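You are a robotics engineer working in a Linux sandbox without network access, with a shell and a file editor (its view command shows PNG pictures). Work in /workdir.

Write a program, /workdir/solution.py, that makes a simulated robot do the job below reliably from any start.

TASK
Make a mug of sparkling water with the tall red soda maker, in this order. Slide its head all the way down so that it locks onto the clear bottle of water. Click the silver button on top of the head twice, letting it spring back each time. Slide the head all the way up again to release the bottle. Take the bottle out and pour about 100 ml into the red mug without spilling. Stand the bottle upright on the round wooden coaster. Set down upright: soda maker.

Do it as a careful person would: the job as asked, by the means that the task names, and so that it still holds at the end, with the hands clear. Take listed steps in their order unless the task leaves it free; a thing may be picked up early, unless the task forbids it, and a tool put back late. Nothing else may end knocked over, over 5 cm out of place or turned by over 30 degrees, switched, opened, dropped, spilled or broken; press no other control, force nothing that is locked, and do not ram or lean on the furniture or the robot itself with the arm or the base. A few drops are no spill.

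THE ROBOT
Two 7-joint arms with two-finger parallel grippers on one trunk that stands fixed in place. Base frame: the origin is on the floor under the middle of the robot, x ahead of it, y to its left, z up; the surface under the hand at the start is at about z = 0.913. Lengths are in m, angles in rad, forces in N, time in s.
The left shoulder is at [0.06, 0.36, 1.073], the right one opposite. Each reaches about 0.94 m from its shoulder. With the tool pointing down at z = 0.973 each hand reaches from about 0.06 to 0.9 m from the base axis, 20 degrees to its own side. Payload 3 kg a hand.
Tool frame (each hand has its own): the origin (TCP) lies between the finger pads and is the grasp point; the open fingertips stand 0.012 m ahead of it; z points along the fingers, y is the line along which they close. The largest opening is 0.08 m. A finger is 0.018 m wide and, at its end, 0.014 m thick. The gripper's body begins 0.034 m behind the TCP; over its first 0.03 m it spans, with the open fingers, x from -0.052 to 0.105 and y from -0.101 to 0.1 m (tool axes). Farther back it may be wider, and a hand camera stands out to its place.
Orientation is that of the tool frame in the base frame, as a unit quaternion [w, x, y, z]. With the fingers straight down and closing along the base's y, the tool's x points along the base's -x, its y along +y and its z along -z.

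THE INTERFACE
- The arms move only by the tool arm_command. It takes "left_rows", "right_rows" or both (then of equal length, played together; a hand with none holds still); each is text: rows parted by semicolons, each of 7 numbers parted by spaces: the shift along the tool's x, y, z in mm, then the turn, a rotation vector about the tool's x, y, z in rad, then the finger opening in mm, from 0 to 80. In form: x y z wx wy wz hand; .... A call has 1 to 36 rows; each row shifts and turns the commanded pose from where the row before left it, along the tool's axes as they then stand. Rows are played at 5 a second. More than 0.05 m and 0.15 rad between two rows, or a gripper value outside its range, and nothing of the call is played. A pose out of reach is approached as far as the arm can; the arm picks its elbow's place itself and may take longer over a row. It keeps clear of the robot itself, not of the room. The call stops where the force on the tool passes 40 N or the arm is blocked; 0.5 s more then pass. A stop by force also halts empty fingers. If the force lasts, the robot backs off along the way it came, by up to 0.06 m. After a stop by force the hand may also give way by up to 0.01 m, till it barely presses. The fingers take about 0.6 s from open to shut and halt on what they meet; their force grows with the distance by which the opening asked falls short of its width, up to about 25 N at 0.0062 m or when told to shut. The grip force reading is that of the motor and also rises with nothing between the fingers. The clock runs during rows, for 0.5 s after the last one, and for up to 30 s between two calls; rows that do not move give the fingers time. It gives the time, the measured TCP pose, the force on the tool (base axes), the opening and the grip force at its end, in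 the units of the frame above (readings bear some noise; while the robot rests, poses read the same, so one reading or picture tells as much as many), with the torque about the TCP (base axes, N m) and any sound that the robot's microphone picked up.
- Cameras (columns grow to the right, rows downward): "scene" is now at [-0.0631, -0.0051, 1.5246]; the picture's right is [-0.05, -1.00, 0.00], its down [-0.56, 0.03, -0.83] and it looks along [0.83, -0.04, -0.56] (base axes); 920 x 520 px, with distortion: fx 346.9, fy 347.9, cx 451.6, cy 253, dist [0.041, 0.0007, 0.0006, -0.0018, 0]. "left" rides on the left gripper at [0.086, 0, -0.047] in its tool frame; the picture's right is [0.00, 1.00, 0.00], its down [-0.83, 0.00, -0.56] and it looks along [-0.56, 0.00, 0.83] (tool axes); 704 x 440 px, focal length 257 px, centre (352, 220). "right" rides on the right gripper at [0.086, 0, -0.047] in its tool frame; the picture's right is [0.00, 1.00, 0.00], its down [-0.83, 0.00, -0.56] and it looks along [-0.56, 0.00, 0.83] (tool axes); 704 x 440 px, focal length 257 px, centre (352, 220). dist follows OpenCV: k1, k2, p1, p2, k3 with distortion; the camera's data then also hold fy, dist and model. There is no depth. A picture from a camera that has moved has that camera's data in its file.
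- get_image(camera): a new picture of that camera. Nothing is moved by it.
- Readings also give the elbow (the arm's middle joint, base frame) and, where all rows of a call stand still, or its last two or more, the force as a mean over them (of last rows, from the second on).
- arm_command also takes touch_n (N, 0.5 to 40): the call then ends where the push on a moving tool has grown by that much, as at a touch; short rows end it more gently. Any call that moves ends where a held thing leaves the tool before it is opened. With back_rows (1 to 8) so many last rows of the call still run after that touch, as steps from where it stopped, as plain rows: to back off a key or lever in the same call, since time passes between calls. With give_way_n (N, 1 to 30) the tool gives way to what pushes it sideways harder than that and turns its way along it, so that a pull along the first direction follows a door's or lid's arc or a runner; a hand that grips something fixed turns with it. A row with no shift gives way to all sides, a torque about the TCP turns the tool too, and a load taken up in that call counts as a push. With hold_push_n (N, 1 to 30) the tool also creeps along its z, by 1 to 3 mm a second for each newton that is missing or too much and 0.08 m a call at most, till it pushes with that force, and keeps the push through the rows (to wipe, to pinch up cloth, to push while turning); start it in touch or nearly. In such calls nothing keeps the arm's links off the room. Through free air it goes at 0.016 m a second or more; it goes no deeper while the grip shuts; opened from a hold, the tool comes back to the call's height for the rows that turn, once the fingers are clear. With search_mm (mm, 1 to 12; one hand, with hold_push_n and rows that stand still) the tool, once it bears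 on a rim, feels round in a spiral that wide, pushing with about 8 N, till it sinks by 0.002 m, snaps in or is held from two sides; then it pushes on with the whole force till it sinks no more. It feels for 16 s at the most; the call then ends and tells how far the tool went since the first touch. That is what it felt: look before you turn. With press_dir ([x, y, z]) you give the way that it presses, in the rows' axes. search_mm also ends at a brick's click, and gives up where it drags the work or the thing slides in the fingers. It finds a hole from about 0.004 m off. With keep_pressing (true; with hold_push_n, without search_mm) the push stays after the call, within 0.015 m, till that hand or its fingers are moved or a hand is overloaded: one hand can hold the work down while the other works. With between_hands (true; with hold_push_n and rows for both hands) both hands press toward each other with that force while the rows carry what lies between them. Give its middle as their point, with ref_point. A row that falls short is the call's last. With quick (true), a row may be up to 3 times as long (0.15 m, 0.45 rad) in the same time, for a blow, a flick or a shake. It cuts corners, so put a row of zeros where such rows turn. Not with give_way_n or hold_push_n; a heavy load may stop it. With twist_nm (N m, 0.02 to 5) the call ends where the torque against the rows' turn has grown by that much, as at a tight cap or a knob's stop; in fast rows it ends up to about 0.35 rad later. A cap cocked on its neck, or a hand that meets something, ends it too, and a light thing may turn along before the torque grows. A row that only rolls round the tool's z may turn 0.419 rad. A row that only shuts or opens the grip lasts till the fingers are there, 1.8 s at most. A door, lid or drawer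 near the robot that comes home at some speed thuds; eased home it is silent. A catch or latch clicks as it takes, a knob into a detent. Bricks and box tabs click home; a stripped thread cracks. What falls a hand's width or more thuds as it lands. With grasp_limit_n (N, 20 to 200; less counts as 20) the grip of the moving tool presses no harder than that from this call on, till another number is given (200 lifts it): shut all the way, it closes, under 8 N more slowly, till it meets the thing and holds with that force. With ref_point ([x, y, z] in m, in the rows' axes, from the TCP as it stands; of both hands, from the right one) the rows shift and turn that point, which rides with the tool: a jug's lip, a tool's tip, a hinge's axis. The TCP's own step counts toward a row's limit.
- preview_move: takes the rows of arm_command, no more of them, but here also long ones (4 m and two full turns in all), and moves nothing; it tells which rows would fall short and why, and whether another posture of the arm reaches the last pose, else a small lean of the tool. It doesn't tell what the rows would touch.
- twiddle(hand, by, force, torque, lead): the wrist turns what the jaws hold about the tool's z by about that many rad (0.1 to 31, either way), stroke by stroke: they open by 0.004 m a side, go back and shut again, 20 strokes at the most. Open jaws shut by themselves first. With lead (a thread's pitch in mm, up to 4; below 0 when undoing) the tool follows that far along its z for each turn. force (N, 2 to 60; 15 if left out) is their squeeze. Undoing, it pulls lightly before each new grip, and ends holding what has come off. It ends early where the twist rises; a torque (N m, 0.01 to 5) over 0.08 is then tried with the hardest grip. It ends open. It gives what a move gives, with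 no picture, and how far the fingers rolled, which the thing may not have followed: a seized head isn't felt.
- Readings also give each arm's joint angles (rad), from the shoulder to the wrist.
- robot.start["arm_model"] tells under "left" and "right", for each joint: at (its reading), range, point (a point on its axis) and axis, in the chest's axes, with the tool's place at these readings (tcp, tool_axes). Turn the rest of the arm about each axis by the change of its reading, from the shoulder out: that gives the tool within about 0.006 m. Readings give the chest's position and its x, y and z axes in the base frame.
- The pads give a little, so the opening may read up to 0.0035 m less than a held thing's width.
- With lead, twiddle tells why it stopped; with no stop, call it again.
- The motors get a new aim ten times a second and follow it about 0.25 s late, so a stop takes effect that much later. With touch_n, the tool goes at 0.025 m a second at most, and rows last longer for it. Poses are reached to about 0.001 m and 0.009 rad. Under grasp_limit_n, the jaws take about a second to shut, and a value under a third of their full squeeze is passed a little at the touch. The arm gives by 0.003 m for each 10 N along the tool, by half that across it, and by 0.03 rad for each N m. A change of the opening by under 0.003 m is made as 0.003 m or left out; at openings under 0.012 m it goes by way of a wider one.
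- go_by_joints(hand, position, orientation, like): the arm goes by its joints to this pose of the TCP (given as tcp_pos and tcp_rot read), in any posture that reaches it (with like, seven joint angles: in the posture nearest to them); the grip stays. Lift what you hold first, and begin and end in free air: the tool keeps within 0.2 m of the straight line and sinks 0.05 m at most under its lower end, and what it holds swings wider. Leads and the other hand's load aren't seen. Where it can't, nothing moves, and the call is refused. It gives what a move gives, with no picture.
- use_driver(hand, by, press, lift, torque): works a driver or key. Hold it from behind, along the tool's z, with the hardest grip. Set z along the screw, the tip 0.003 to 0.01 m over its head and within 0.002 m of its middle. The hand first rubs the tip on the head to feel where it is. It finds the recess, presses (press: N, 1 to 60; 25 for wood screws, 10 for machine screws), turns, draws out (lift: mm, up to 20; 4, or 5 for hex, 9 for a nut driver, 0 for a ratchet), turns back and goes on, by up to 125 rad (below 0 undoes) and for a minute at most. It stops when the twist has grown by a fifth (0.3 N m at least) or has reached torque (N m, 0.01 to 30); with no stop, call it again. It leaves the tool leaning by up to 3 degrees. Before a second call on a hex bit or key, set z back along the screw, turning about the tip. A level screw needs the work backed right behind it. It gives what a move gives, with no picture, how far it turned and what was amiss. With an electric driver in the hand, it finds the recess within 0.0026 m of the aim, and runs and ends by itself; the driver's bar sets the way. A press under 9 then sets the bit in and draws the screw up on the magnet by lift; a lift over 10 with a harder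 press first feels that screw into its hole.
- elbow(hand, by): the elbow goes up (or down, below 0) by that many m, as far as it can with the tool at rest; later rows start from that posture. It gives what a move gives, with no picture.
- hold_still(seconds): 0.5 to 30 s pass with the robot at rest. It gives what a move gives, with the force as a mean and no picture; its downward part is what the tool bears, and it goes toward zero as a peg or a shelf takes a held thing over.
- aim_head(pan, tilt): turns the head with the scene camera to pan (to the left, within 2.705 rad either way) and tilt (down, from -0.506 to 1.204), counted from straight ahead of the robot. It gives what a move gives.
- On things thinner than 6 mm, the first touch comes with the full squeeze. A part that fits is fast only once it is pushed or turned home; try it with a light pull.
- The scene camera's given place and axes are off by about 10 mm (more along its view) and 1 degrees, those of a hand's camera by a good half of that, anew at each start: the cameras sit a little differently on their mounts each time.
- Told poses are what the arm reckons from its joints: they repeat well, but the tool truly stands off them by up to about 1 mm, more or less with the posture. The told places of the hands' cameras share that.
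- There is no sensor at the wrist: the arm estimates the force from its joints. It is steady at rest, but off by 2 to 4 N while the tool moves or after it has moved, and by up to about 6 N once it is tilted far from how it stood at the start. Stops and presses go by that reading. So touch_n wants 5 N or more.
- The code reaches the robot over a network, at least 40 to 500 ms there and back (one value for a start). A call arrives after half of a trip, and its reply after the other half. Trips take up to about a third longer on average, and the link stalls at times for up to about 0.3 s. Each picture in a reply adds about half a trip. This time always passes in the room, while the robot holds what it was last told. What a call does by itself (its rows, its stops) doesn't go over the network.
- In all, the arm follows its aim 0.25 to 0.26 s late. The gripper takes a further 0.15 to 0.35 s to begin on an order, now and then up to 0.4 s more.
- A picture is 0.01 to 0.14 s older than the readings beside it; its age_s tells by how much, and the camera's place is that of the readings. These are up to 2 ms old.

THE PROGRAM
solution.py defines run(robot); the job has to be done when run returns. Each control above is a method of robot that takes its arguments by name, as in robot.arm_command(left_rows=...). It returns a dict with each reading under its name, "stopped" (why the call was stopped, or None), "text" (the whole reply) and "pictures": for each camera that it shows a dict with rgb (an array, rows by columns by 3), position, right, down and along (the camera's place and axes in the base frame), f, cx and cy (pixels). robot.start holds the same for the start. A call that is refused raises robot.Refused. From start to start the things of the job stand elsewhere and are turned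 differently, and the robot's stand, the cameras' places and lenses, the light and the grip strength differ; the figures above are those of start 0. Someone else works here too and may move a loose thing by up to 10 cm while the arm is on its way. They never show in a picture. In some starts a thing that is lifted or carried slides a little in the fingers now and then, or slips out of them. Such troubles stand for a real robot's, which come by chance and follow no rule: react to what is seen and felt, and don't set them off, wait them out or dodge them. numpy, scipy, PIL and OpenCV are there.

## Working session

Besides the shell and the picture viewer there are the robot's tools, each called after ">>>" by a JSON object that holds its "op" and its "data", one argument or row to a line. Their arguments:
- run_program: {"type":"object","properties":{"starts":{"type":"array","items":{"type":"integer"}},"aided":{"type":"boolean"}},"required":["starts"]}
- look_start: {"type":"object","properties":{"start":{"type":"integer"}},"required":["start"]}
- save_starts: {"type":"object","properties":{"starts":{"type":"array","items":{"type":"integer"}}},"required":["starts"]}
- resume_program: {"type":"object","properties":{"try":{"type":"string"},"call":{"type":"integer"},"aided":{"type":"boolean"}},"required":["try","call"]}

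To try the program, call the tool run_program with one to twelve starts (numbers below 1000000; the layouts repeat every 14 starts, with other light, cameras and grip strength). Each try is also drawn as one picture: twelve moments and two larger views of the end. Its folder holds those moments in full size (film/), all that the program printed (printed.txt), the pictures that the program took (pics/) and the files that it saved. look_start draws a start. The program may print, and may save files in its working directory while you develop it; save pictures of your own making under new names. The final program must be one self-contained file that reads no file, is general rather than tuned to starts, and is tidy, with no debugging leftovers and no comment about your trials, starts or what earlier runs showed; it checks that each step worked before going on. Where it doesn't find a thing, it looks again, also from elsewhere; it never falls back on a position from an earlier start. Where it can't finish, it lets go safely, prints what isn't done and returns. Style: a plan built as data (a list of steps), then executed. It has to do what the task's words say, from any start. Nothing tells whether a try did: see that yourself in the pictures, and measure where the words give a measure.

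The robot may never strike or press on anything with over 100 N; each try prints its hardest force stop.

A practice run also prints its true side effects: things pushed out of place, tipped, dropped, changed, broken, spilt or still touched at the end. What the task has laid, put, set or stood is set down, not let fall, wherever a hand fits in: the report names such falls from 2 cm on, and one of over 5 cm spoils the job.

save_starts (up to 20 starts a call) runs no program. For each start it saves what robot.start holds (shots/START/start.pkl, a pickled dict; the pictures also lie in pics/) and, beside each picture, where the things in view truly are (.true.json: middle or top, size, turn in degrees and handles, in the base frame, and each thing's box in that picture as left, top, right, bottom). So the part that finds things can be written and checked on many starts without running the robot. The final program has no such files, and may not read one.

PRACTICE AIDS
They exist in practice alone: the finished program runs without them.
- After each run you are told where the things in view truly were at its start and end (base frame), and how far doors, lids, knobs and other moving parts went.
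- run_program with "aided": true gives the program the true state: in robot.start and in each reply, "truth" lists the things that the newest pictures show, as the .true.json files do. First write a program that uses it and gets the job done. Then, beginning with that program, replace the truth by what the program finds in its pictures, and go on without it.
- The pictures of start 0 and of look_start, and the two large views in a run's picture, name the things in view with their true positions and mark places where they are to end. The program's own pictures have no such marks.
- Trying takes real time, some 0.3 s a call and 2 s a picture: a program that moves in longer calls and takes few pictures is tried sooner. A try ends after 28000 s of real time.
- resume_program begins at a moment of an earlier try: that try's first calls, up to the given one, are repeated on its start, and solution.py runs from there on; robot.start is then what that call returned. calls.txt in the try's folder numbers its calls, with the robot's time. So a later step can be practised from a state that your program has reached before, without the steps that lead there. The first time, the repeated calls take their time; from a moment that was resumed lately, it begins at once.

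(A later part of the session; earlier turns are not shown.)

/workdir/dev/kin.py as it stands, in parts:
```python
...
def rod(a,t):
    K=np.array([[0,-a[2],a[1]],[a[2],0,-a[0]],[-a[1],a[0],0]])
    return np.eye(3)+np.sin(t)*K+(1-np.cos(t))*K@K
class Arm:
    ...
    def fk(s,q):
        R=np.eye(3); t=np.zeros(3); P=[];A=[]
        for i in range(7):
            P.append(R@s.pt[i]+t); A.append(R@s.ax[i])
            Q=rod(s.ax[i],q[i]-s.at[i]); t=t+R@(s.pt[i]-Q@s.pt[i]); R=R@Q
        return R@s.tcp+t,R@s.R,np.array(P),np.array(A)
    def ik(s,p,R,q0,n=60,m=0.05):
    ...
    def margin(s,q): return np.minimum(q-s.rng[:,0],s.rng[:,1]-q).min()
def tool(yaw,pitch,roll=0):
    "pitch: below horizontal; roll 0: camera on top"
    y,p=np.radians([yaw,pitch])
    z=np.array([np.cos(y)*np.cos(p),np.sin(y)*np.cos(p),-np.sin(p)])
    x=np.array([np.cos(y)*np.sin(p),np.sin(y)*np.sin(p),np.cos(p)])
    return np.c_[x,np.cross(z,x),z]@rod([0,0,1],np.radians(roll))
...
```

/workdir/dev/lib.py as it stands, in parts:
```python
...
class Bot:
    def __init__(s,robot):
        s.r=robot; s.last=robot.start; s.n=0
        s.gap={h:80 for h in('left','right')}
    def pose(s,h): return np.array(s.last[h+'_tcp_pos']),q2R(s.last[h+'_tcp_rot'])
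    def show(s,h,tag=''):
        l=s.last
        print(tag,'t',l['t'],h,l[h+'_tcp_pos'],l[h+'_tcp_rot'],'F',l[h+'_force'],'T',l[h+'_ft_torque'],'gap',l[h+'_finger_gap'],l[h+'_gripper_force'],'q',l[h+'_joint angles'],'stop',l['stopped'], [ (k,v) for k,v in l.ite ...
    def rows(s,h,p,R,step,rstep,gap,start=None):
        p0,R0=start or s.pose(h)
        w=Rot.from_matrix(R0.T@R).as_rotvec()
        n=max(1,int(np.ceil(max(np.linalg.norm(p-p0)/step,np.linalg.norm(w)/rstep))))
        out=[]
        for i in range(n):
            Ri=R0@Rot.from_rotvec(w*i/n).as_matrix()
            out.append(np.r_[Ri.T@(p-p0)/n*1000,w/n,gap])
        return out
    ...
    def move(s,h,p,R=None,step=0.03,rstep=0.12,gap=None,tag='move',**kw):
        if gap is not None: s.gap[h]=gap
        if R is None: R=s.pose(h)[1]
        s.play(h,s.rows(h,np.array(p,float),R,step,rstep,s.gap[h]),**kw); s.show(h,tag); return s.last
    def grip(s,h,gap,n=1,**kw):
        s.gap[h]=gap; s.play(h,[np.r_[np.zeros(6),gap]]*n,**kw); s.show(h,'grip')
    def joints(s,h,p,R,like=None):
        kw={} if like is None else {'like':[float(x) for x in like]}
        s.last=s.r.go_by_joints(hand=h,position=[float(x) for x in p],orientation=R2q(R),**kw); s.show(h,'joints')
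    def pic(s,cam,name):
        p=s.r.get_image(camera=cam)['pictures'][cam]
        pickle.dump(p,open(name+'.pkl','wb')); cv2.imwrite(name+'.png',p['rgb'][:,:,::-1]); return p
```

```bash
cd /workdir; ls runs/002_start2 runs/002_start2/*/; cat > dev/mont.py <<'E'
import sys,cv2,numpy as np
# mont.py out cols scale files...
out,cols,sc=sys.argv[1],int(sys.argv[2]),float(sys.argv[3])
ims=[cv2.imread(f) for f in sys.argv[4:]]
H=max(i.shape[0] for i in ims);W=max(i.shape[1] for i in ims)
ims=[cv2.resize(cv2.copyMakeBorder(i,0,H-i.shape[0],0,W-i.shape[1],cv2.BORDER_CONSTANT),None,fx=sc,fy=sc,interpolation=cv2.INTER_CUBIC if sc>1 else cv2.INTER_AREA) for i in ims]
while len(ims)%cols: ims.append(ims[0]*0)
cv2.imwrite(out,np.vstack([np.hstack(ims[i:i+cols]) for i in range(0,len(ims),cols)]))
E
cd runs/002_start2; python3 /workdir/dev/mont.py /workdir/dev/v.png 2 1.25 a0.png a1.png a2.png a3.png a4.png a5.png
```

```text
runs/002_start2:
a0.pkl
a0.png
a1.pkl
a1.png
a2.pkl
a2.png
a3.pkl
a3.png
a4.pkl
a4.png
a5.pkl
a5.png
calls.txt
film
film.png
pics
printed.txt
s3.pkl
s3.png
solution.py

runs/002_start2/film/:
00_0s.png
01_0s.png
02_5s.png
03_5s.png
04_5s.png
05_9s.png
06_9s.png
07_16s.png
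08_16s.png
09_16s.png
10_19s.png
11_19s.png

runs/002_start2/pics/:
000_left.json
000_left.png
000_right.json
000_right.png
000_scene.json
000_scene.png
002_right.json
002_right.png
005_right.json
005_right.png
007_right.json
007_right.png
009_right.json
009_right.png
010_scene.json
010_scene.png
014_right.json
014_right.png
016_right.json
016_right.png
```

View /workdir/dev/v.png

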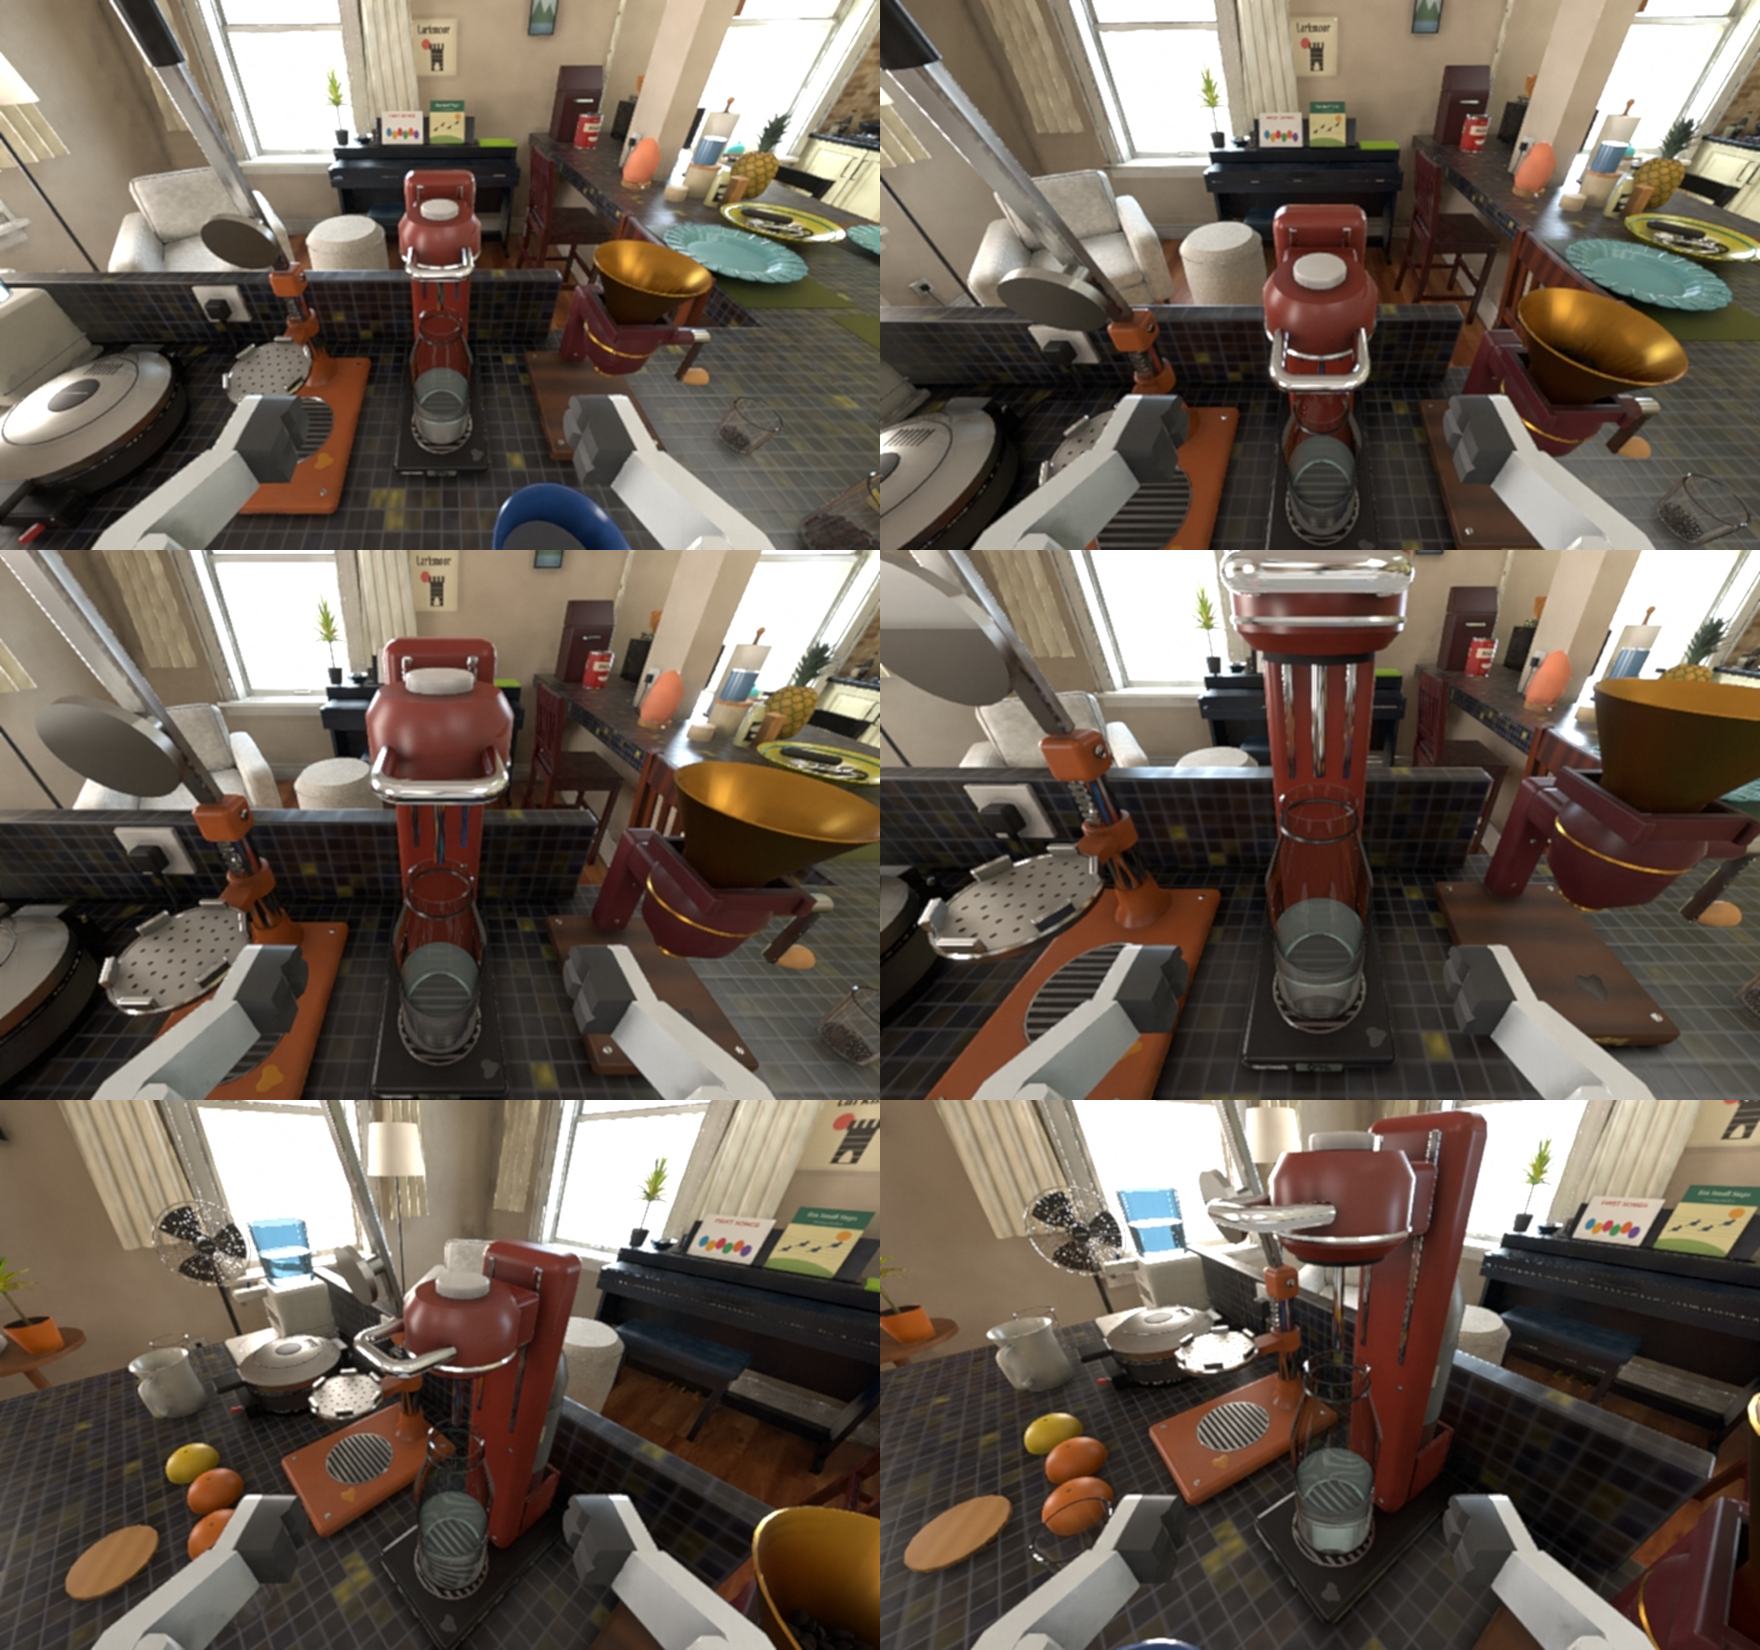

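View /workdir/runs/002_start2/film.png

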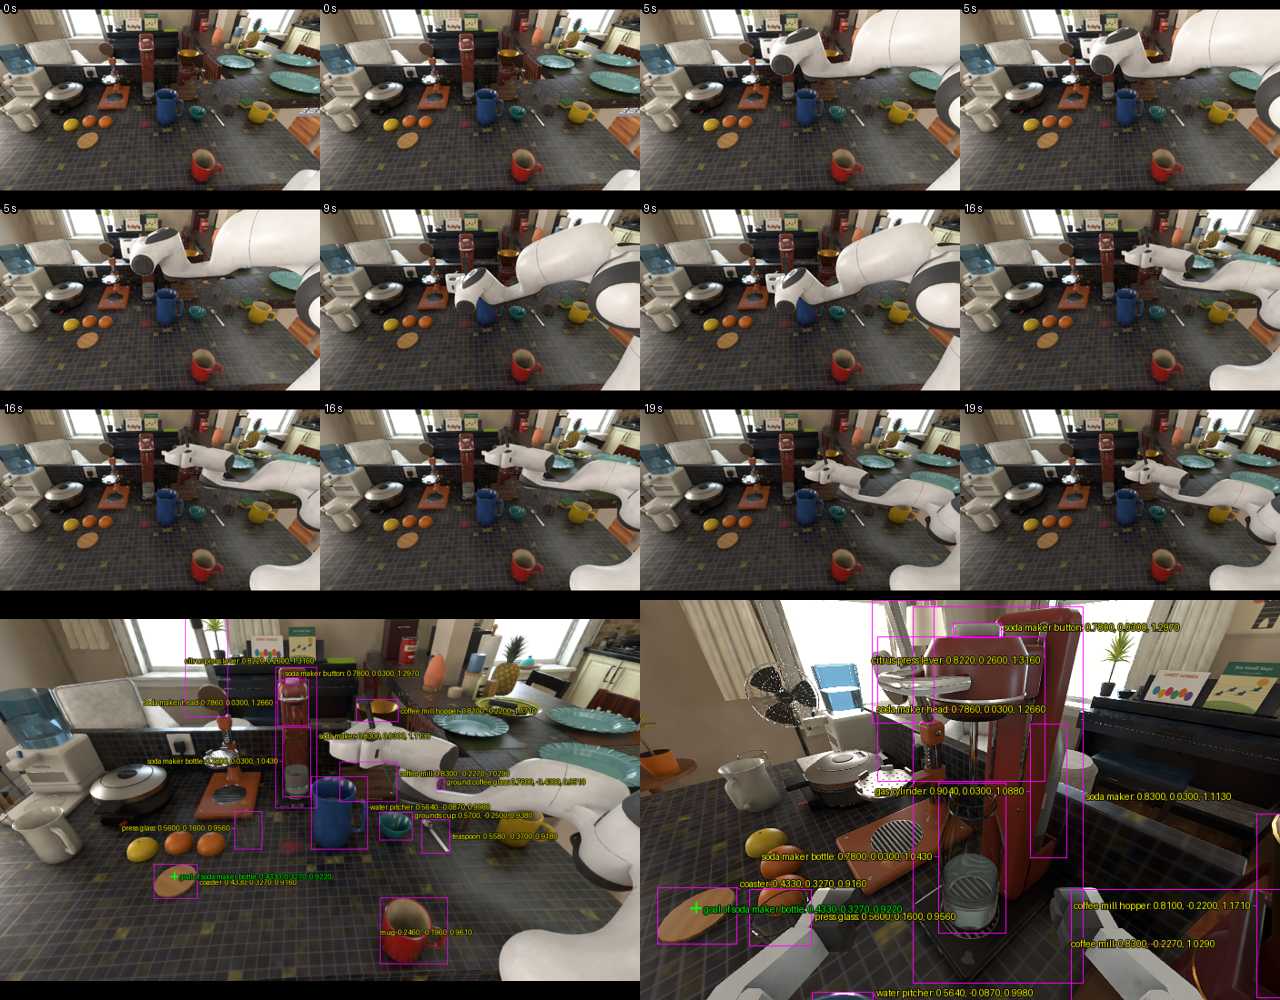

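```bash
cd /workdir; cat > dev/geo.py <<'E'
import numpy as np,cv2,pickle,json
def load(path):
    if path.endswith('.pkl'): return pickle.load(open(path,'rb'))
    p=json.load(open(path.replace('.png','.json')))
    p={k:(np.array(v) if isinstance(v,list) else v) for k,v in p.items()}
    p['rgb']=cv2.imread(path)[:,:,::-1].copy(); return p
def proj(p,X):
    d=np.asarray(X,float)-p['position']; z=d@p['along']; x=d@p['right']/z; y=d@p['down']/z
    if 'dist' in p:
        k1,k2,p1,p2,k3=p['dist']; r2=x*x+y*y; k=1+k1*r2+k2*r2**2+k3*r2**3
        x,y=x*k+2*p1*x*y+p2*(r2+2*x*x), y*k+p1*(r2+2*y*y)+2*p2*x*y
    return np.stack([p['f']*x+p['cx'],p.get('fy',p['f'])*y+p['cy']],-1)
def axial(p,c,z0,z1,w,res,gain=1.0,grid=True):
    "silhouette view: column = distance of the ray from the axis, row = height at closest approach"
    c=np.array(c[:2]); d=c-p['position'][:2]; D=np.linalg.norm(d); e=d/D; n=np.array([e[1],-e[0]])
    r=np.arange(-w,w,res); z=np.arange(z1,z0,-res)
    s=r/D; co=np.sqrt(1-s*s)
    xy=p['position'][:2]+(D*co)[:,None]*(co[:,None]*e+s[:,None]*n)
    X=np.concatenate([np.broadcast_to(xy,(len(z),len(r),2)),np.broadcast_to(z[:,None,None],(len(z),len(r),1))],-1)
    uv=(proj(p,X)-0.5).astype(np.float32)
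    im=cv2.remap(p['rgb'][:,:,::-1].copy(),uv[...,0],uv[...,1],cv2.INTER_CUBIC)
    im=(255*np.clip(im/255*gain,0,1)**0.7).astype(np.uint8)
    if grid:
        for zz in np.arange(np.ceil(z0*100),z1*100):
            y=int((z1-zz/100)/res); cv2.line(im,(0,y),(8,y),(0,255,255),1); cv2.putText(im,'%d'%(zz*10),(10,y+4),0,0.35,(0,255,255))
            for rr in np.arange(-int(w*100),w*100):
                cv2.circle(im,(int((rr/100+w)/res),y),0,(0,255,0) if rr else (255,255,0),2 if rr==0 else 1)
    return im
E
python3 - <<'E'
import sys; sys.path.insert(0,'dev')
from geo import *
ims=[axial(load(f'runs/002_start2/{n}.pkl'),[0.78,0.03],0.9,1.33,0.07,0.00033,1.3) for n in ['a2','a3','a5']]
ims.append(axial(load('shots/2/pics/000_scene.png'),[0.78,0.03],0.9,1.33,0.07,0.00033,1.3))
cv2.imwrite('dev/v.png',np.hstack(ims))
E
```

```text
(no output)
```

View /workdir/dev/v.png

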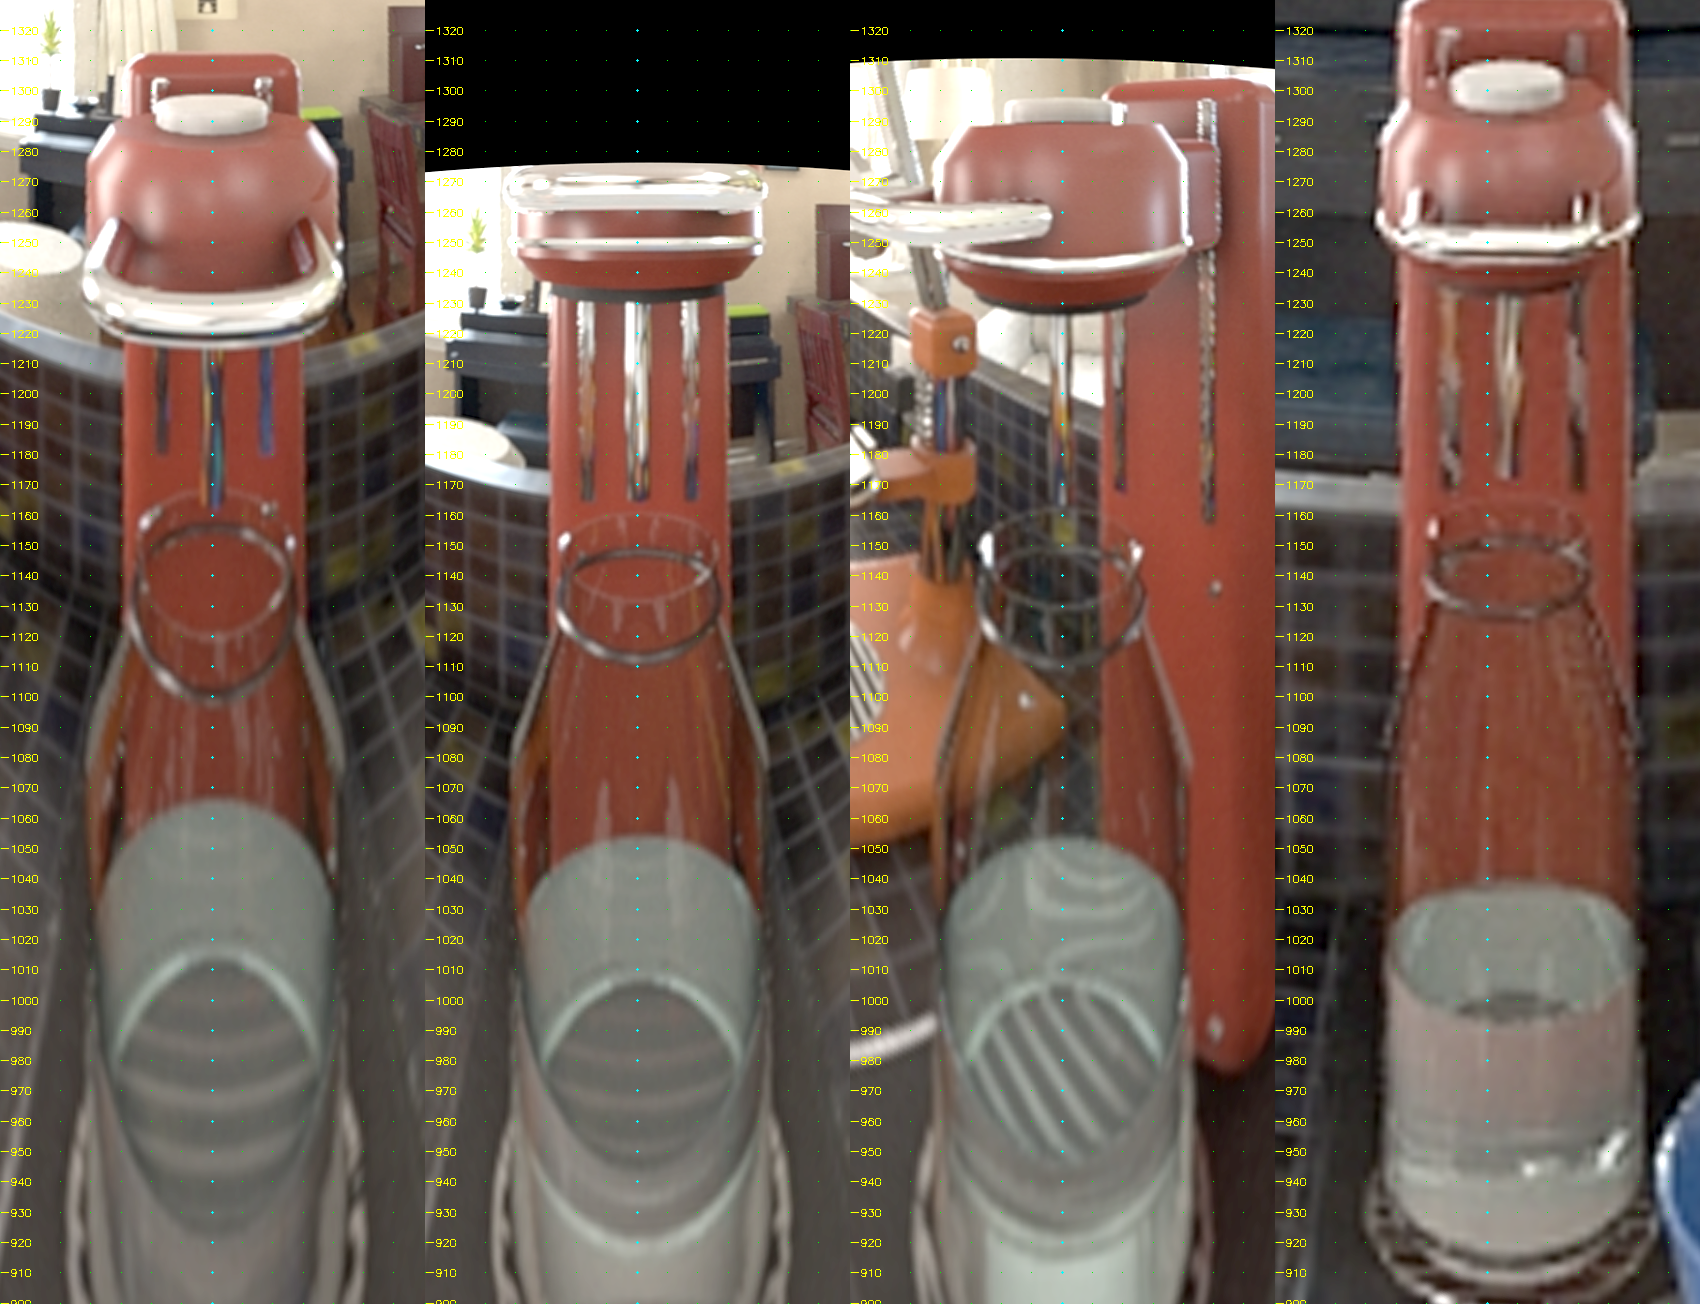

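```bash
cd /workdir; cat >> dev/lib.py <<'E'
def look(cam_pos,target,roll=0):
    "tool pose that puts the hand camera at cam_pos looking at target, picture upright"
    a=np.array(target,float)-cam_pos; a/=np.linalg.norm(a)
    r=np.cross(a,[0,0,1]); r/=np.linalg.norm(r); d=np.cross(a,r)
    C=np.c_[r,d,a]@rod([0,0,1],np.radians(roll))
    Ct=np.array([[0,1,0],[-0.8263,0,-0.5633],[-0.5633,0,0.8263]]).T
    R=C@Ct.T
    return np.array(cam_pos)-R@[0.086,0,-0.047],R
def best(side,p,R,n=25,near=None):
    a=Arm(side); rng=np.random.default_rng(0); out=[]
    for k in range(n):
        q=a.ik(p,R,rng.uniform(a.rng[:,0],a.rng[:,1])*[.4,.5,.4,1,1,1,1])
        if q is not None and abs(q[0])<1.7 and abs(q[2])<1.7: out.append(q)
    out.sort(key=lambda q:-min(a.margin(q),0.4)-a.fk(q)[2][3][2])
    return out[0] if out else None
E
cat > solution.py <<'E'
import sys; sys.path.insert(0,'/workdir/dev')
from lib import *
def tr(b):
    for t in b.last.get('truth',[]):
        if t['name'].startswith('soda') or t['name'].startswith('gas'): print('   ',t)
def run(robot):
    b=Bot(robot)
    T={t['name']:t for t in robot.start['truth']}
    c=np.array(T['soda maker bottle']['centre']); c[2]=0
    p,R=look(c+[-0.13,-0.27,1.40],c+[-0.08,0,1.22]); b.joints('right',p,R,best('right',p,R))
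    h='left'
    b.joints(h,c+[-0.2,0,1.33],tool(0,0),like=[0.7,0.3,-0.3,1.8,-2.4,0.6,-0.4])
    b.grip(h,0)
    b.pic('right','a0'); tr(b); 
    b.move(h,c+[-0.072,0,1.30],tool(0,0)); b.pic('right','a1'); b.pic('left','l1')
    for i in range(26):
        b.move(h,c+[-0.072,0,1.29-0.004*i],tool(0,0),step=0.004)
        if 'sound' in b.last['text'] or 'hear' in b.last['text']: print(b.last['text'])
        if b.last['stopped'] or b.last[h+'_force'][2]>32: break
    r=robot.get_image(camera='right'); b.last.update(truth=r['truth']); tr(b); b.pic('right','a2')
    b.move(h,c+[-0.072,0,1.24],tool(0,0))
    r=robot.get_image(camera='right'); b.last.update(truth=r['truth']); tr(b); b.pic('right','a3');b.pic('left','l3')
E
```

```text
(no output)
```

>>> {"op": "run_program", "data": {
  "starts": [2],
  "aided": true
}}

```text
start 2: the program ran to its end; ended at 42 s after 39 calls; force stops 0; side effects: none; picture: runs/003_start2/film.png
truly, at the start (base frame, m): soda maker head middle [0.786, 0.03, 1.266], slid to 0.0 (shut 0.0, open 0.083); soda maker button middle [0.78, 0.03, 1.297], slid to -0.0 (shut 0.0, open 0.004); soda maker bottle middle [0.78, 0.03, 1.043], turned -90.0 degrees; mug middle [0.246, -0.196, 0.961], turned -107.0 degrees; coaster middle [0.433, 0.327, 0.916], turned -115.0 degrees
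truly, at the end (base frame, m): soda maker head middle [0.786, 0.03, 1.183], slid to 0.083 (shut 0.0, open 0.083); soda maker button middle [0.78, 0.03, 1.214], slid to -0.0 (shut 0.0, open 0.004); soda maker bottle middle [0.78, 0.03, 1.043], turned -90.0 degrees; mug middle [0.246, -0.196, 0.961], turned -107.0 degrees; coaster middle [0.433, 0.327, 0.916], turned -115.0 degrees; coffee mill hopper middle [0.81, -0.22, 1.171], turned -90.0 degrees; soda maker middle [0.83, 0.03, 1.113], turned -90.0 degrees; gas cylinder middle [0.904, 0.03, 1.088], turned -90.0 degrees; citrus press lever middle [0.822, 0.26, 1.316], turned to -75.0 degrees (shut -75.0, open 0.0); water pitcher middle [0.564, -0.087, 0.998], turned -110.0 degrees; press glass middle [0.56, 0.16, 0.956], turned -90.0 degrees; coffee mill crank middle [0.81, -0.348, 1.038], turned to -0.0 degrees (shut 0.0, open 360.0); citrus press middle [0.79, 0.26, 1.039], turned -90.0 degrees; coffee mill middle [0.83, -0.227, 1.029], turned -90.0 degrees; grounds cup middle [0.57, -0.25, 0.938], turned -90.0 degrees; orange half middle [0.55, 0.27, 0.931], turned -90.0 degrees
truly, parts that move: soda maker head slides from 0 (shut) to 83 (open) mm: 0 at the start, 0 to 83 on the way, 83 at the end; soda maker button slides from 0 (shut) to 4 (open) mm: -0 at the start, -0 to -0 on the way, -0 at the end; coffee mill crank turns from 0 (shut) to 360 (open) degrees: -0 at the start, -0 to -0 on the way, -0 at the end; citrus press lever turns from -75 (shut) to 0 (open) degrees: -75 at the start, -75 to -75 on the way, -75 at the end
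 0.707] F [-3.5, -0.2, 3.8] T [-0.22, -0.24, -0.05] gap 0.0 29.5 q [0.305, 0.183, 0.258, 1.881, -2.239, 0.74, -0.805] stop None []
move t 36.5 left [0.708, 0.03, 1.1988] [0.001, 0.707, -0.001, 0.707] F [-2.8, -0.3, 5.2] T [-0.2, -0.21, 0.05] gap 0.0 29.6 q [0.307, 0.187, 0.258, 1.881, -2.243, 0.744, -0.799] stop None []
move t 37.6 left [0.708, 0.03, 1.1988] [-0.003, 0.707, 0.005, 0.707] F [-2.3, 0.3, 13.7] T [-0.18, -0.21, 0.03] gap 0.0 29.2 q [0.309, 0.188, 0.258, 1.881, -2.232, 0.757, -0.805] stop None []
move t 38.9 left [0.7078, 0.03, 1.1987] [0.002, 0.702, 0.001, 0.712] F [-2.1, -0.9, 27.9] T [-0.2, -0.19, 0.12] gap 0.0 29.1 q [0.309, 0.188, 0.258, 1.887, -2.262, 0.761, -0.78] stop None []
    {'name': 'soda maker head', 'centre': [0.786, 0.03, 1.183], 'handles': [[0.708, 0.03, 1.185]], 'moves': 'slides', 'axis': [0.0, 0.0, -1.0], 'now': 0.083, 'shut_open': [0.0, 0.083]}
    {'name': 'soda maker button', 'centre': [0.78, 0.03, 1.214], 'handles': [[0.78, 0.03, 1.218]], 'moves': 'slides', 'axis': [0.0, 0.0, -1.0], 'now': -0.0, 'shut_open': [0.0, 0.004]}
    {'name': 'soda maker bottle', 'centre': [0.78, 0.03, 1.043], 'size': [0.084, 0.08, 0.22], 'yaw': -90.0, 'tilt': 0, 'foot_top_z': [0.933, 1.153]}
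    {'name': 'soda maker', 'centre': [0.83, 0.03, 1.113], 'size': [0.14, 0.24, 0.4], 'yaw': -90.0, 'tilt': 0, 'foot_top_z': [0.913, 1.313]}
    {'name': 'gas cylinder', 'centre': [0.904, 0.03, 1.088], 'size': [0.06, 0.06, 0.31], 'yaw': -90.0, 'tilt': 0, 'foot_top_z': [0.933, 1.243]}
move t 40.7 left [0.7086, 0.0285, 1.2228] [0.0, 0.715, -0.006, 0.699] F [-2.0, 0.6, 0.3] T [-0.04, -0.07, -0.16] gap 0.0 29.2 q [0.3, 0.166, 0.255, 1.845, -2.176, 0.682, -0.885] stop None []
    {'name': 'soda maker head', 'centre': [0.786, 0.03, 1.183], 'handles': [[0.708, 0.03, 1.185]], 'moves': 'slides', 'axis': [0.0, 0.0, -1.0], 'now': 0.083, 'shut_open': [0.0, 0.083]}
    {'name': 'soda maker button', 'centre': [0.78, 0.03, 1.214], 'handles': [[0.78, 0.03, 1.218]], 'moves': 'slides', 'axis': [0.0, 0.0, -1.0], 'now': -0.0, 'shut_open': [0.0, 0.004]}
    {'name': 'soda maker bottle', 'centre': [0.78, 0.03, 1.043], 'size': [0.084, 0.08, 0.22], 'yaw': -90.0, 'tilt': 0, 'foot_top_z': [0.933, 1.153]}
    {'name': 'soda maker', 'centre': [0.83, 0.03, 1.113], 'size': [0.14, 0.24, 0.4], 'yaw': -90.0, 'tilt': 0, 'foot_top_z': [0.913, 1.313]}
    {'name': 'gas cylinder', 'centre': [0.904, 0.03, 1.088], 'size': [0.06, 0.06, 0.31], 'yaw': -90.0, 'tilt': 0, 'foot_top_z': [0.933, 1.243]}
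```

```bash
cd /workdir/runs/003_start2; cut -c1-175 printed.txt | grep -v "^   " | head -45; python3 /workdir/dev/mont.py /workdir/dev/v.png 2 1.2 a1.png a2.png l1.png l3.png
```

```text
joints t 3.6 right [0.6589, -0.1921, 1.3142] [-0.458, 0.538, 0.447, 0.548] F [4.4, 2.1, -2.3] T [0.32, 0.33, 0.54] gap 0.0801 0.1 q [0.26, 0.026, -0.309, 1.88, 1.642, 1.454, 1
joints t 7.1 left [0.5801, 0.0301, 1.3301] [-0.002, 0.707, 0.001, 0.707] F [-1.5, -0.3, 0.8] T [-0.04, -0.01, -0.01] gap 0.0801 0.0 q [0.339, -0.236, 0.297, 2.082, -1.878, 0.6
grip t 9.0 left [0.5801, 0.0299, 1.3298] [-0.002, 0.708, 0.002, 0.707] F [-1.6, 0.1, 0.5] T [-0.02, -0.06, -0.06] gap 0.0 29.5 q [0.339, -0.236, 0.297, 2.082, -1.876, 0.665, -
move t 11.1 left [0.7077, 0.0295, 1.3013] [0.001, 0.706, -0.001, 0.708] F [-2.9, -0.6, -0.7] T [-0.18, -0.18, -0.03] gap 0.0 29.2 q [0.286, 0.117, 0.253, 1.752, -2.054, 0.613,
move t 13.1 left [0.7083, 0.0302, 1.2895] [0.002, 0.706, -0.002, 0.708] F [-1.2, 0.6, -0.4] T [-0.14, -0.09, -0.07] gap 0.0 29.4 q [0.288, 0.122, 0.253, 1.77, -2.084, 0.623, -
move t 14.0 left [0.7082, 0.0301, 1.2855] [-0.002, 0.709, 0.001, 0.705] F [-1.8, -0.4, -0.1] T [-0.06, -0.1, -0.03] gap 0.0 29.9 q [0.29, 0.124, 0.255, 1.773, -2.066, 0.632, -
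move t 14.9 left [0.708, 0.03, 1.2821] [0.001, 0.706, -0.002, 0.708] F [-1.5, 0.9, 0.4] T [-0.08, -0.08, -0.15] gap 0.0 29.5 q [0.288, 0.124, 0.255, 1.78, -2.098, 0.632, -0.98
move t 16.1 left [0.7079, 0.03, 1.2802] [-0.001, 0.707, 0.001, 0.707] F [-0.6, -0.7, 4.3] T [-0.06, -0.17, -0.02] gap 0.0 29.5 q [0.291, 0.126, 0.255, 1.784, -2.091, 0.642, -0
move t 17.2 left [0.7079, 0.0301, 1.2747] [-0.001, 0.707, 0.001, 0.707] F [-1.0, -1.2, 3.4] T [-0.02, -0.2, 0.08] gap 0.0 29.3 q [0.291, 0.129, 0.255, 1.791, -2.105, 0.649, -0
move t 18.3 left [0.7082, 0.0301, 1.2698] [-0.002, 0.707, 0.002, 0.707] F [-2.1, 1.6, 3.6] T [-0.06, -0.12, -0.12] gap 0.0 29.7 q [0.293, 0.133, 0.255, 1.798, -2.112, 0.656, -
move t 19.2 left [0.7081, 0.0298, 1.2659] [0.003, 0.705, -0.001, 0.709] F [-0.7, -0.7, 2.9] T [-0.08, -0.18, -0.08] gap 0.0 29.0 q [0.293, 0.134, 0.255, 1.805, -2.136, 0.654, 
move t 20.1 left [0.7079, 0.0299, 1.2619] [0.003, 0.707, -0.001, 0.707] F [0.3, 0.1, 2.0] T [-0.03, -0.26, -0.07] gap 0.0 29.5 q [0.293, 0.136, 0.255, 1.808, -2.136, 0.656, -0
move t 21.0 left [0.708, 0.0299, 1.2584] [-0.003, 0.708, 0.0, 0.706] F [-0.5, 0.9, 3.2] T [-0.03, -0.21, -0.19] gap 0.0 29.8 q [0.295, 0.14, 0.257, 1.812, -2.124, 0.667, -0.94
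move t 22.1 left [0.7079, 0.0302, 1.2534] [0.002, 0.707, 0.001, 0.707] F [0.0, -0.7, 5.4] T [-0.03, 0.04, -0.13] gap 0.0 29.6 q [0.295, 0.141, 0.257, 1.819, -2.149, 0.667, -0.
move t 23.1 left [0.7079, 0.0297, 1.2504] [0.0, 0.706, -0.001, 0.708] F [-0.6, -0.7, 5.2] T [-0.05, -0.04, -0.1] gap 0.0 29.8 q [0.297, 0.143, 0.257, 1.824, -2.161, 0.675, -0.
move t 24.2 left [0.7076, 0.0301, 1.2465] [0.001, 0.707, -0.001, 0.707] F [-1.2, 0.9, 3.3] T [-0.04, -0.21, -0.32] gap 0.0 29.6 q [0.297, 0.147, 0.257, 1.827, -2.161, 0.677, -
move t 25.3 left [0.7079, 0.0299, 1.2425] [-0.002, 0.709, 0.004, 0.705] F [-1.4, 0.0, 2.0] T [-0.05, -0.3, -0.17] gap 0.0 29.5 q [0.298, 0.15, 0.257, 1.833, -2.15, 0.689, -0.9
move t 26.4 left [0.708, 0.03, 1.2374] [0.001, 0.707, -0.004, 0.708] F [1.4, -1.1, 3.8] T [-0.07, -0.17, -0.03] gap 0.0 29.2 q [0.298, 0.154, 0.257, 1.838, -2.187, 0.686, -0.8
move t 27.3 left [0.7081, 0.03, 1.2336] [-0.001, 0.707, 0.001, 0.707] F [-0.9, 0.1, 4.3] T [-0.08, -0.15, -0.08] gap 0.0 29.3 q [0.3, 0.157, 0.257, 1.843, -2.178, 0.703, -0.88
move t 28.2 left [0.7081, 0.0301, 1.23] [-0.002, 0.707, 0.002, 0.707] F [-0.5, -0.3, 4.0] T [-0.2, -0.2, -0.17] gap 0.0 29.8 q [0.302, 0.161, 0.257, 1.847, -2.183, 0.707, -0.8
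move t 29.3 left [0.7081, 0.0299, 1.2258] [0.001, 0.707, -0.001, 0.707] F [-0.2, -0.8, 5.0] T [-0.14, -0.16, -0.02] gap 0.0 29.7 q [0.3, 0.162, 0.257, 1.854, -2.204, 0.707, -0
move t 30.2 left [0.7081, 0.0299, 1.2227] [0.001, 0.706, -0.001, 0.708] F [-1.0, -0.9, 3.9] T [-0.11, -0.26, 0.0] gap 0.0 29.3 q [0.302, 0.166, 0.257, 1.857, -2.21, 0.712, -0.
move t 31.4 left [0.7081, 0.03, 1.2183] [0.002, 0.708, 0.0, 0.706] F [-0.6, -1.1, 4.2] T [-0.1, -0.21, 0.02] gap 0.0 29.6 q [0.302, 0.169, 0.257, 1.861, -2.211, 0.714, -0.84] 
move t 32.5 left [0.708, 0.0301, 1.2135] [-0.003, 0.707, 0.002, 0.707] F [-1.8, -1.3, 3.5] T [-0.02, -0.28, 0.04] gap 0.0 29.3 q [0.305, 0.175, 0.258, 1.868, -2.211, 0.735, -0
move t 33.4 left [0.7083, 0.0301, 1.2098] [0.002, 0.707, -0.002, 0.707] F [-2.5, -0.8, 3.0] T [-0.11, -0.34, 0.0] gap 0.0 29.4 q [0.304, 0.176, 0.257, 1.871, -2.234, 0.724, -0
move t 34.3 left [0.7077, 0.0306, 1.2063] [-0.001, 0.706, 0.001, 0.708] F [0.2, -0.6, 4.2] T [-0.2, -0.17, -0.01] gap 0.0 29.2 q [0.307, 0.18, 0.258, 1.878, -2.232, 0.744, -0.
move t 35.6 left [0.7077, 0.0305, 1.2013] [0.001, 0.707, -0.001, 0.707] F [-3.5, -0.2, 3.8] T [-0.22, -0.24, -0.05] gap 0.0 29.5 q [0.305, 0.183, 0.258, 1.881, -2.239, 0.74, -
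move t 36.5 left [0.708, 0.03, 1.1988] [0.001, 0.707, -0.001, 0.707] F [-2.8, -0.3, 5.2] T [-0.2, -0.21, 0.05] gap 0.0 29.6 q [0.307, 0.187, 0.258, 1.881, -2.243, 0.744, -0.79
move t 37.6 left [0.708, 0.03, 1.1988] [-0.003, 0.707, 0.005, 0.707] F [-2.3, 0.3, 13.7] T [-0.18, -0.21, 0.03] gap 0.0 29.2 q [0.309, 0.188, 0.258, 1.881, -2.232, 0.757, -0.8
move t 38.9 left [0.7078, 0.03, 1.1987] [0.002, 0.702, 0.001, 0.712] F [-2.1, -0.9, 27.9] T [-0.2, -0.19, 0.12] gap 0.0 29.1 q [0.309, 0.188, 0.258, 1.887, -2.262, 0.761, -0.7
move t 40.7 left [0.7086, 0.0285, 1.2228] [0.0, 0.715, -0.006, 0.699] F [-2.0, 0.6, 0.3] T [-0.04, -0.07, -0.16] gap 0.0 29.2 q [0.3, 0.166, 0.255, 1.845, -2.176, 0.682, -0.88
```

View /workdir/dev/v.png

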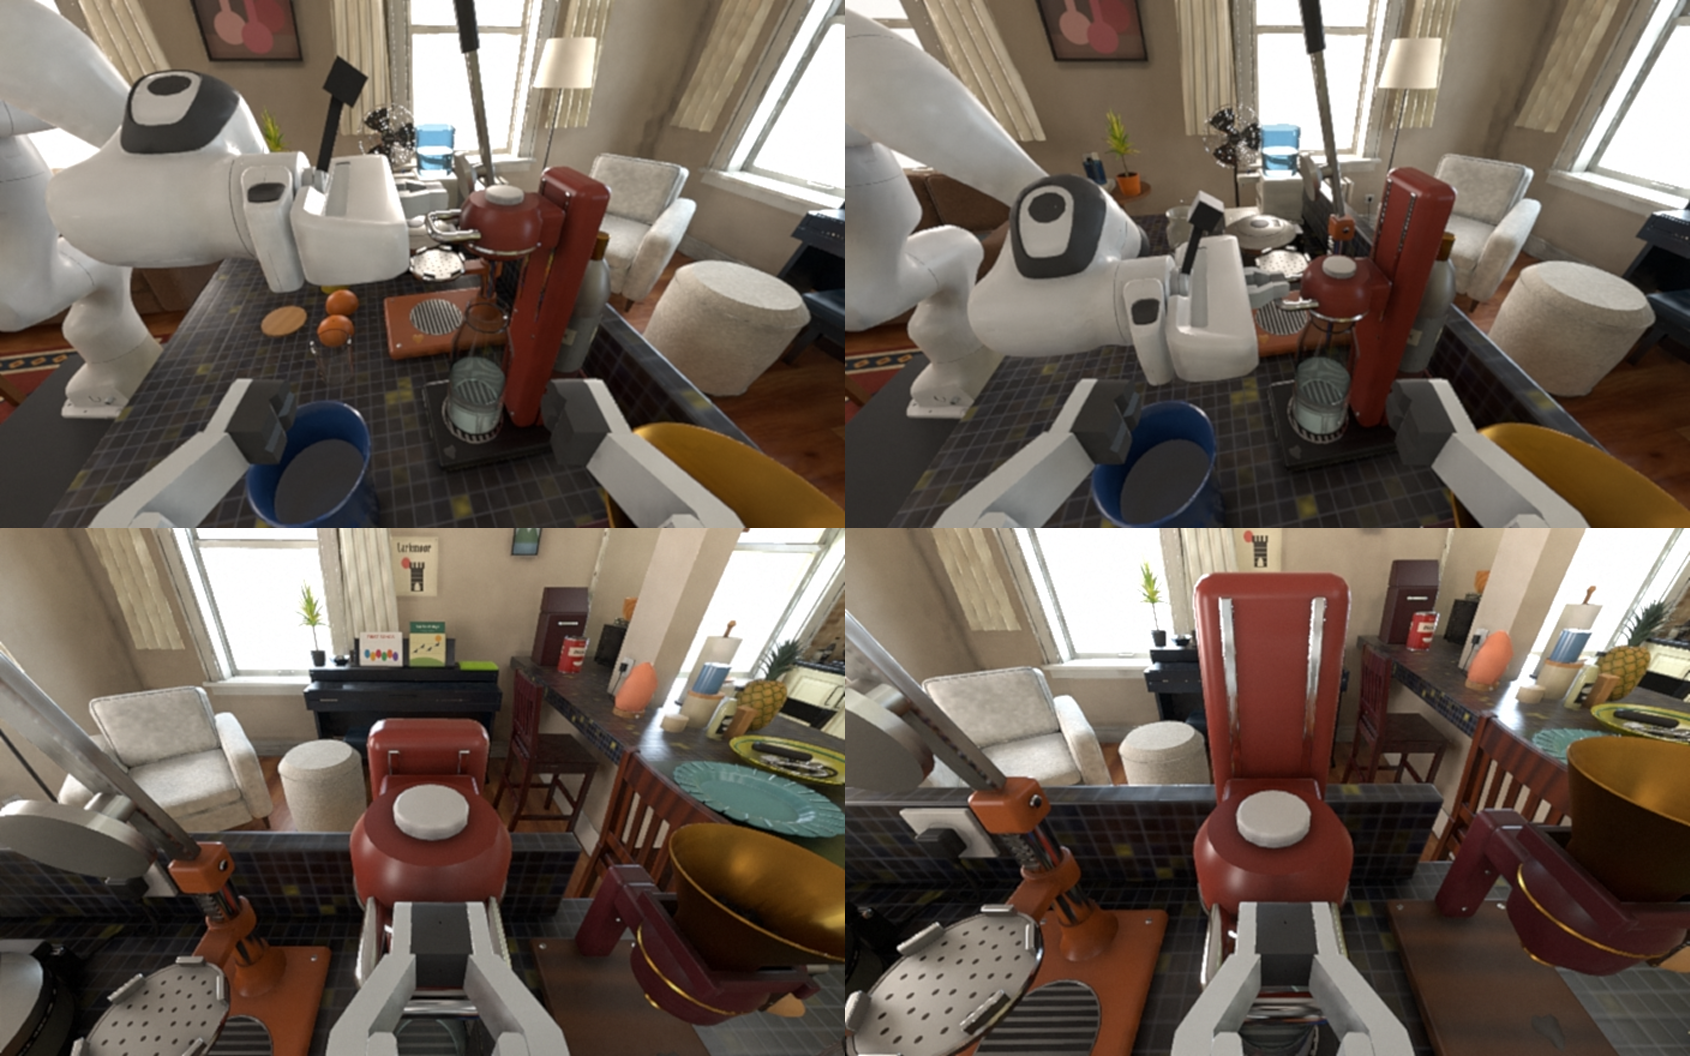

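```bash
cd /workdir; python3 - <<'E'
s=open('dev/lib.py').read()
s=s.replace("s.gap={h:80 for h in('left','right')}","s.gap={h:80 for h in('left','right')}; s.cmd={h:s.pose(h) for h in s.gap}")
s=s.replace("p0,R0=start or s.pose(h)","p0,R0=start or s.cmd[h]")
s=s.replace("if R is None: R=s.pose(h)[1]","if R is None: R=s.cmd[h][1]")
s=s.replace("s.gap[h]),**kw); s.show(h,tag); return s.last","s.gap[h]),**kw); s.cmd[h]=s.pose(h) if s.last['stopped'] else (np.array(p,float),R); s.show(h,tag); return s.last")
s=s.replace("**kw); s.show(h,'joints')","**kw); s.cmd[h]=(np.array(p,float),R); s.show(h,'joints')")
s=s.replace("[ (k,v) for k,v in l.items() if 'sound' in k])","[x for x in l['text'].split('\\n') if not x.startswith(('t:','left_','right_','chest','head pan','left joints','right joints'))])")
s+='''
def tr(b,cam='scene',pre=('soda','mug','coaster')):
    r=b.r.get_image(camera=cam)
    for t in r.get('truth',[]):
        if t['name'].startswith(pre): print('   ',{k:v for k,v in t.items() if k not in('box','moves','axis','shut_open')})
'''
open('dev/lib.py','w').write(s)
E
cat > solution.py <<'E'
import sys; sys.path.insert(0,'/workdir/dev')
from lib import *
def run(robot):
    b=Bot(robot)
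    T={t['name']:t for t in robot.start['truth']}
    c=np.array(T['soda maker bottle']['centre']); c[2]=0
    p,R=look(c+[-0.06,-0.27,1.38],c+[-0.03,0,1.2]); b.joints('right',p,R,best('right',p,R))
    h='left'
    b.joints(h,c+[-0.2,0,1.33],tool(0,0),like=[0.7,0.3,-0.3,1.8,-2.4,0.6,-0.4])
    b.grip(h,0)
    b.move(h,c+[-0.072,0,1.30],tool(0,0))
    b.move(h,c+[-0.072,0,1.18],step=0.01,touch_n=12)
    b.move(h,c+[-0.072,0,1.26])
    b.move(h,c+[-0.004,0,1.245],tool(0,30)); b.pic('right','a1')
    for i in range(14):
        b.move(h,c+[-0.004,0,1.235-0.001*i])
        if b.last['stopped'] or b.last[h+'_force'][2]>22: break
    tr(b,'right'); b.pic('right','a2')
    b.move(h,c+[-0.004,0,1.245])
    b.move(h,c+[-0.004,0,1.21],step=0.002,touch_n=15)
    tr(b,'right')
    b.move(h,c+[-0.004,0,1.26])
    b.move(h,c+[-0.11,0,1.24],tool(0,0))
    b.move(h,c+[-0.11,0,1.16]); b.move(h,c+[-0.072,0,1.16]); b.pic('right','a3')
    for z in [1.17,1.175,1.18,1.2,1.22,1.24,1.25,1.252,1.254,1.256,1.258]:
        b.move(h,c+[-0.072,0,z],step=0.005)
        if b.last['stopped'] or b.last[h+'_force'][2]<-16: break
    tr(b,'right'); b.pic('right','a4')
    b.move(h,c+[-0.072,0,1.235]); b.move(h,c+[-0.13,0,1.235]); tr(b,'right')
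    b.move(h,c+[-0.1,0.036,1.142],tool(-20,0),gap=80); b.pic('left','l0')
    b.move(h,c+[-0.02,0.0073,1.142]); b.pic('right','a5'); b.pic('left','l1')
E
```

```text
(no output)
```

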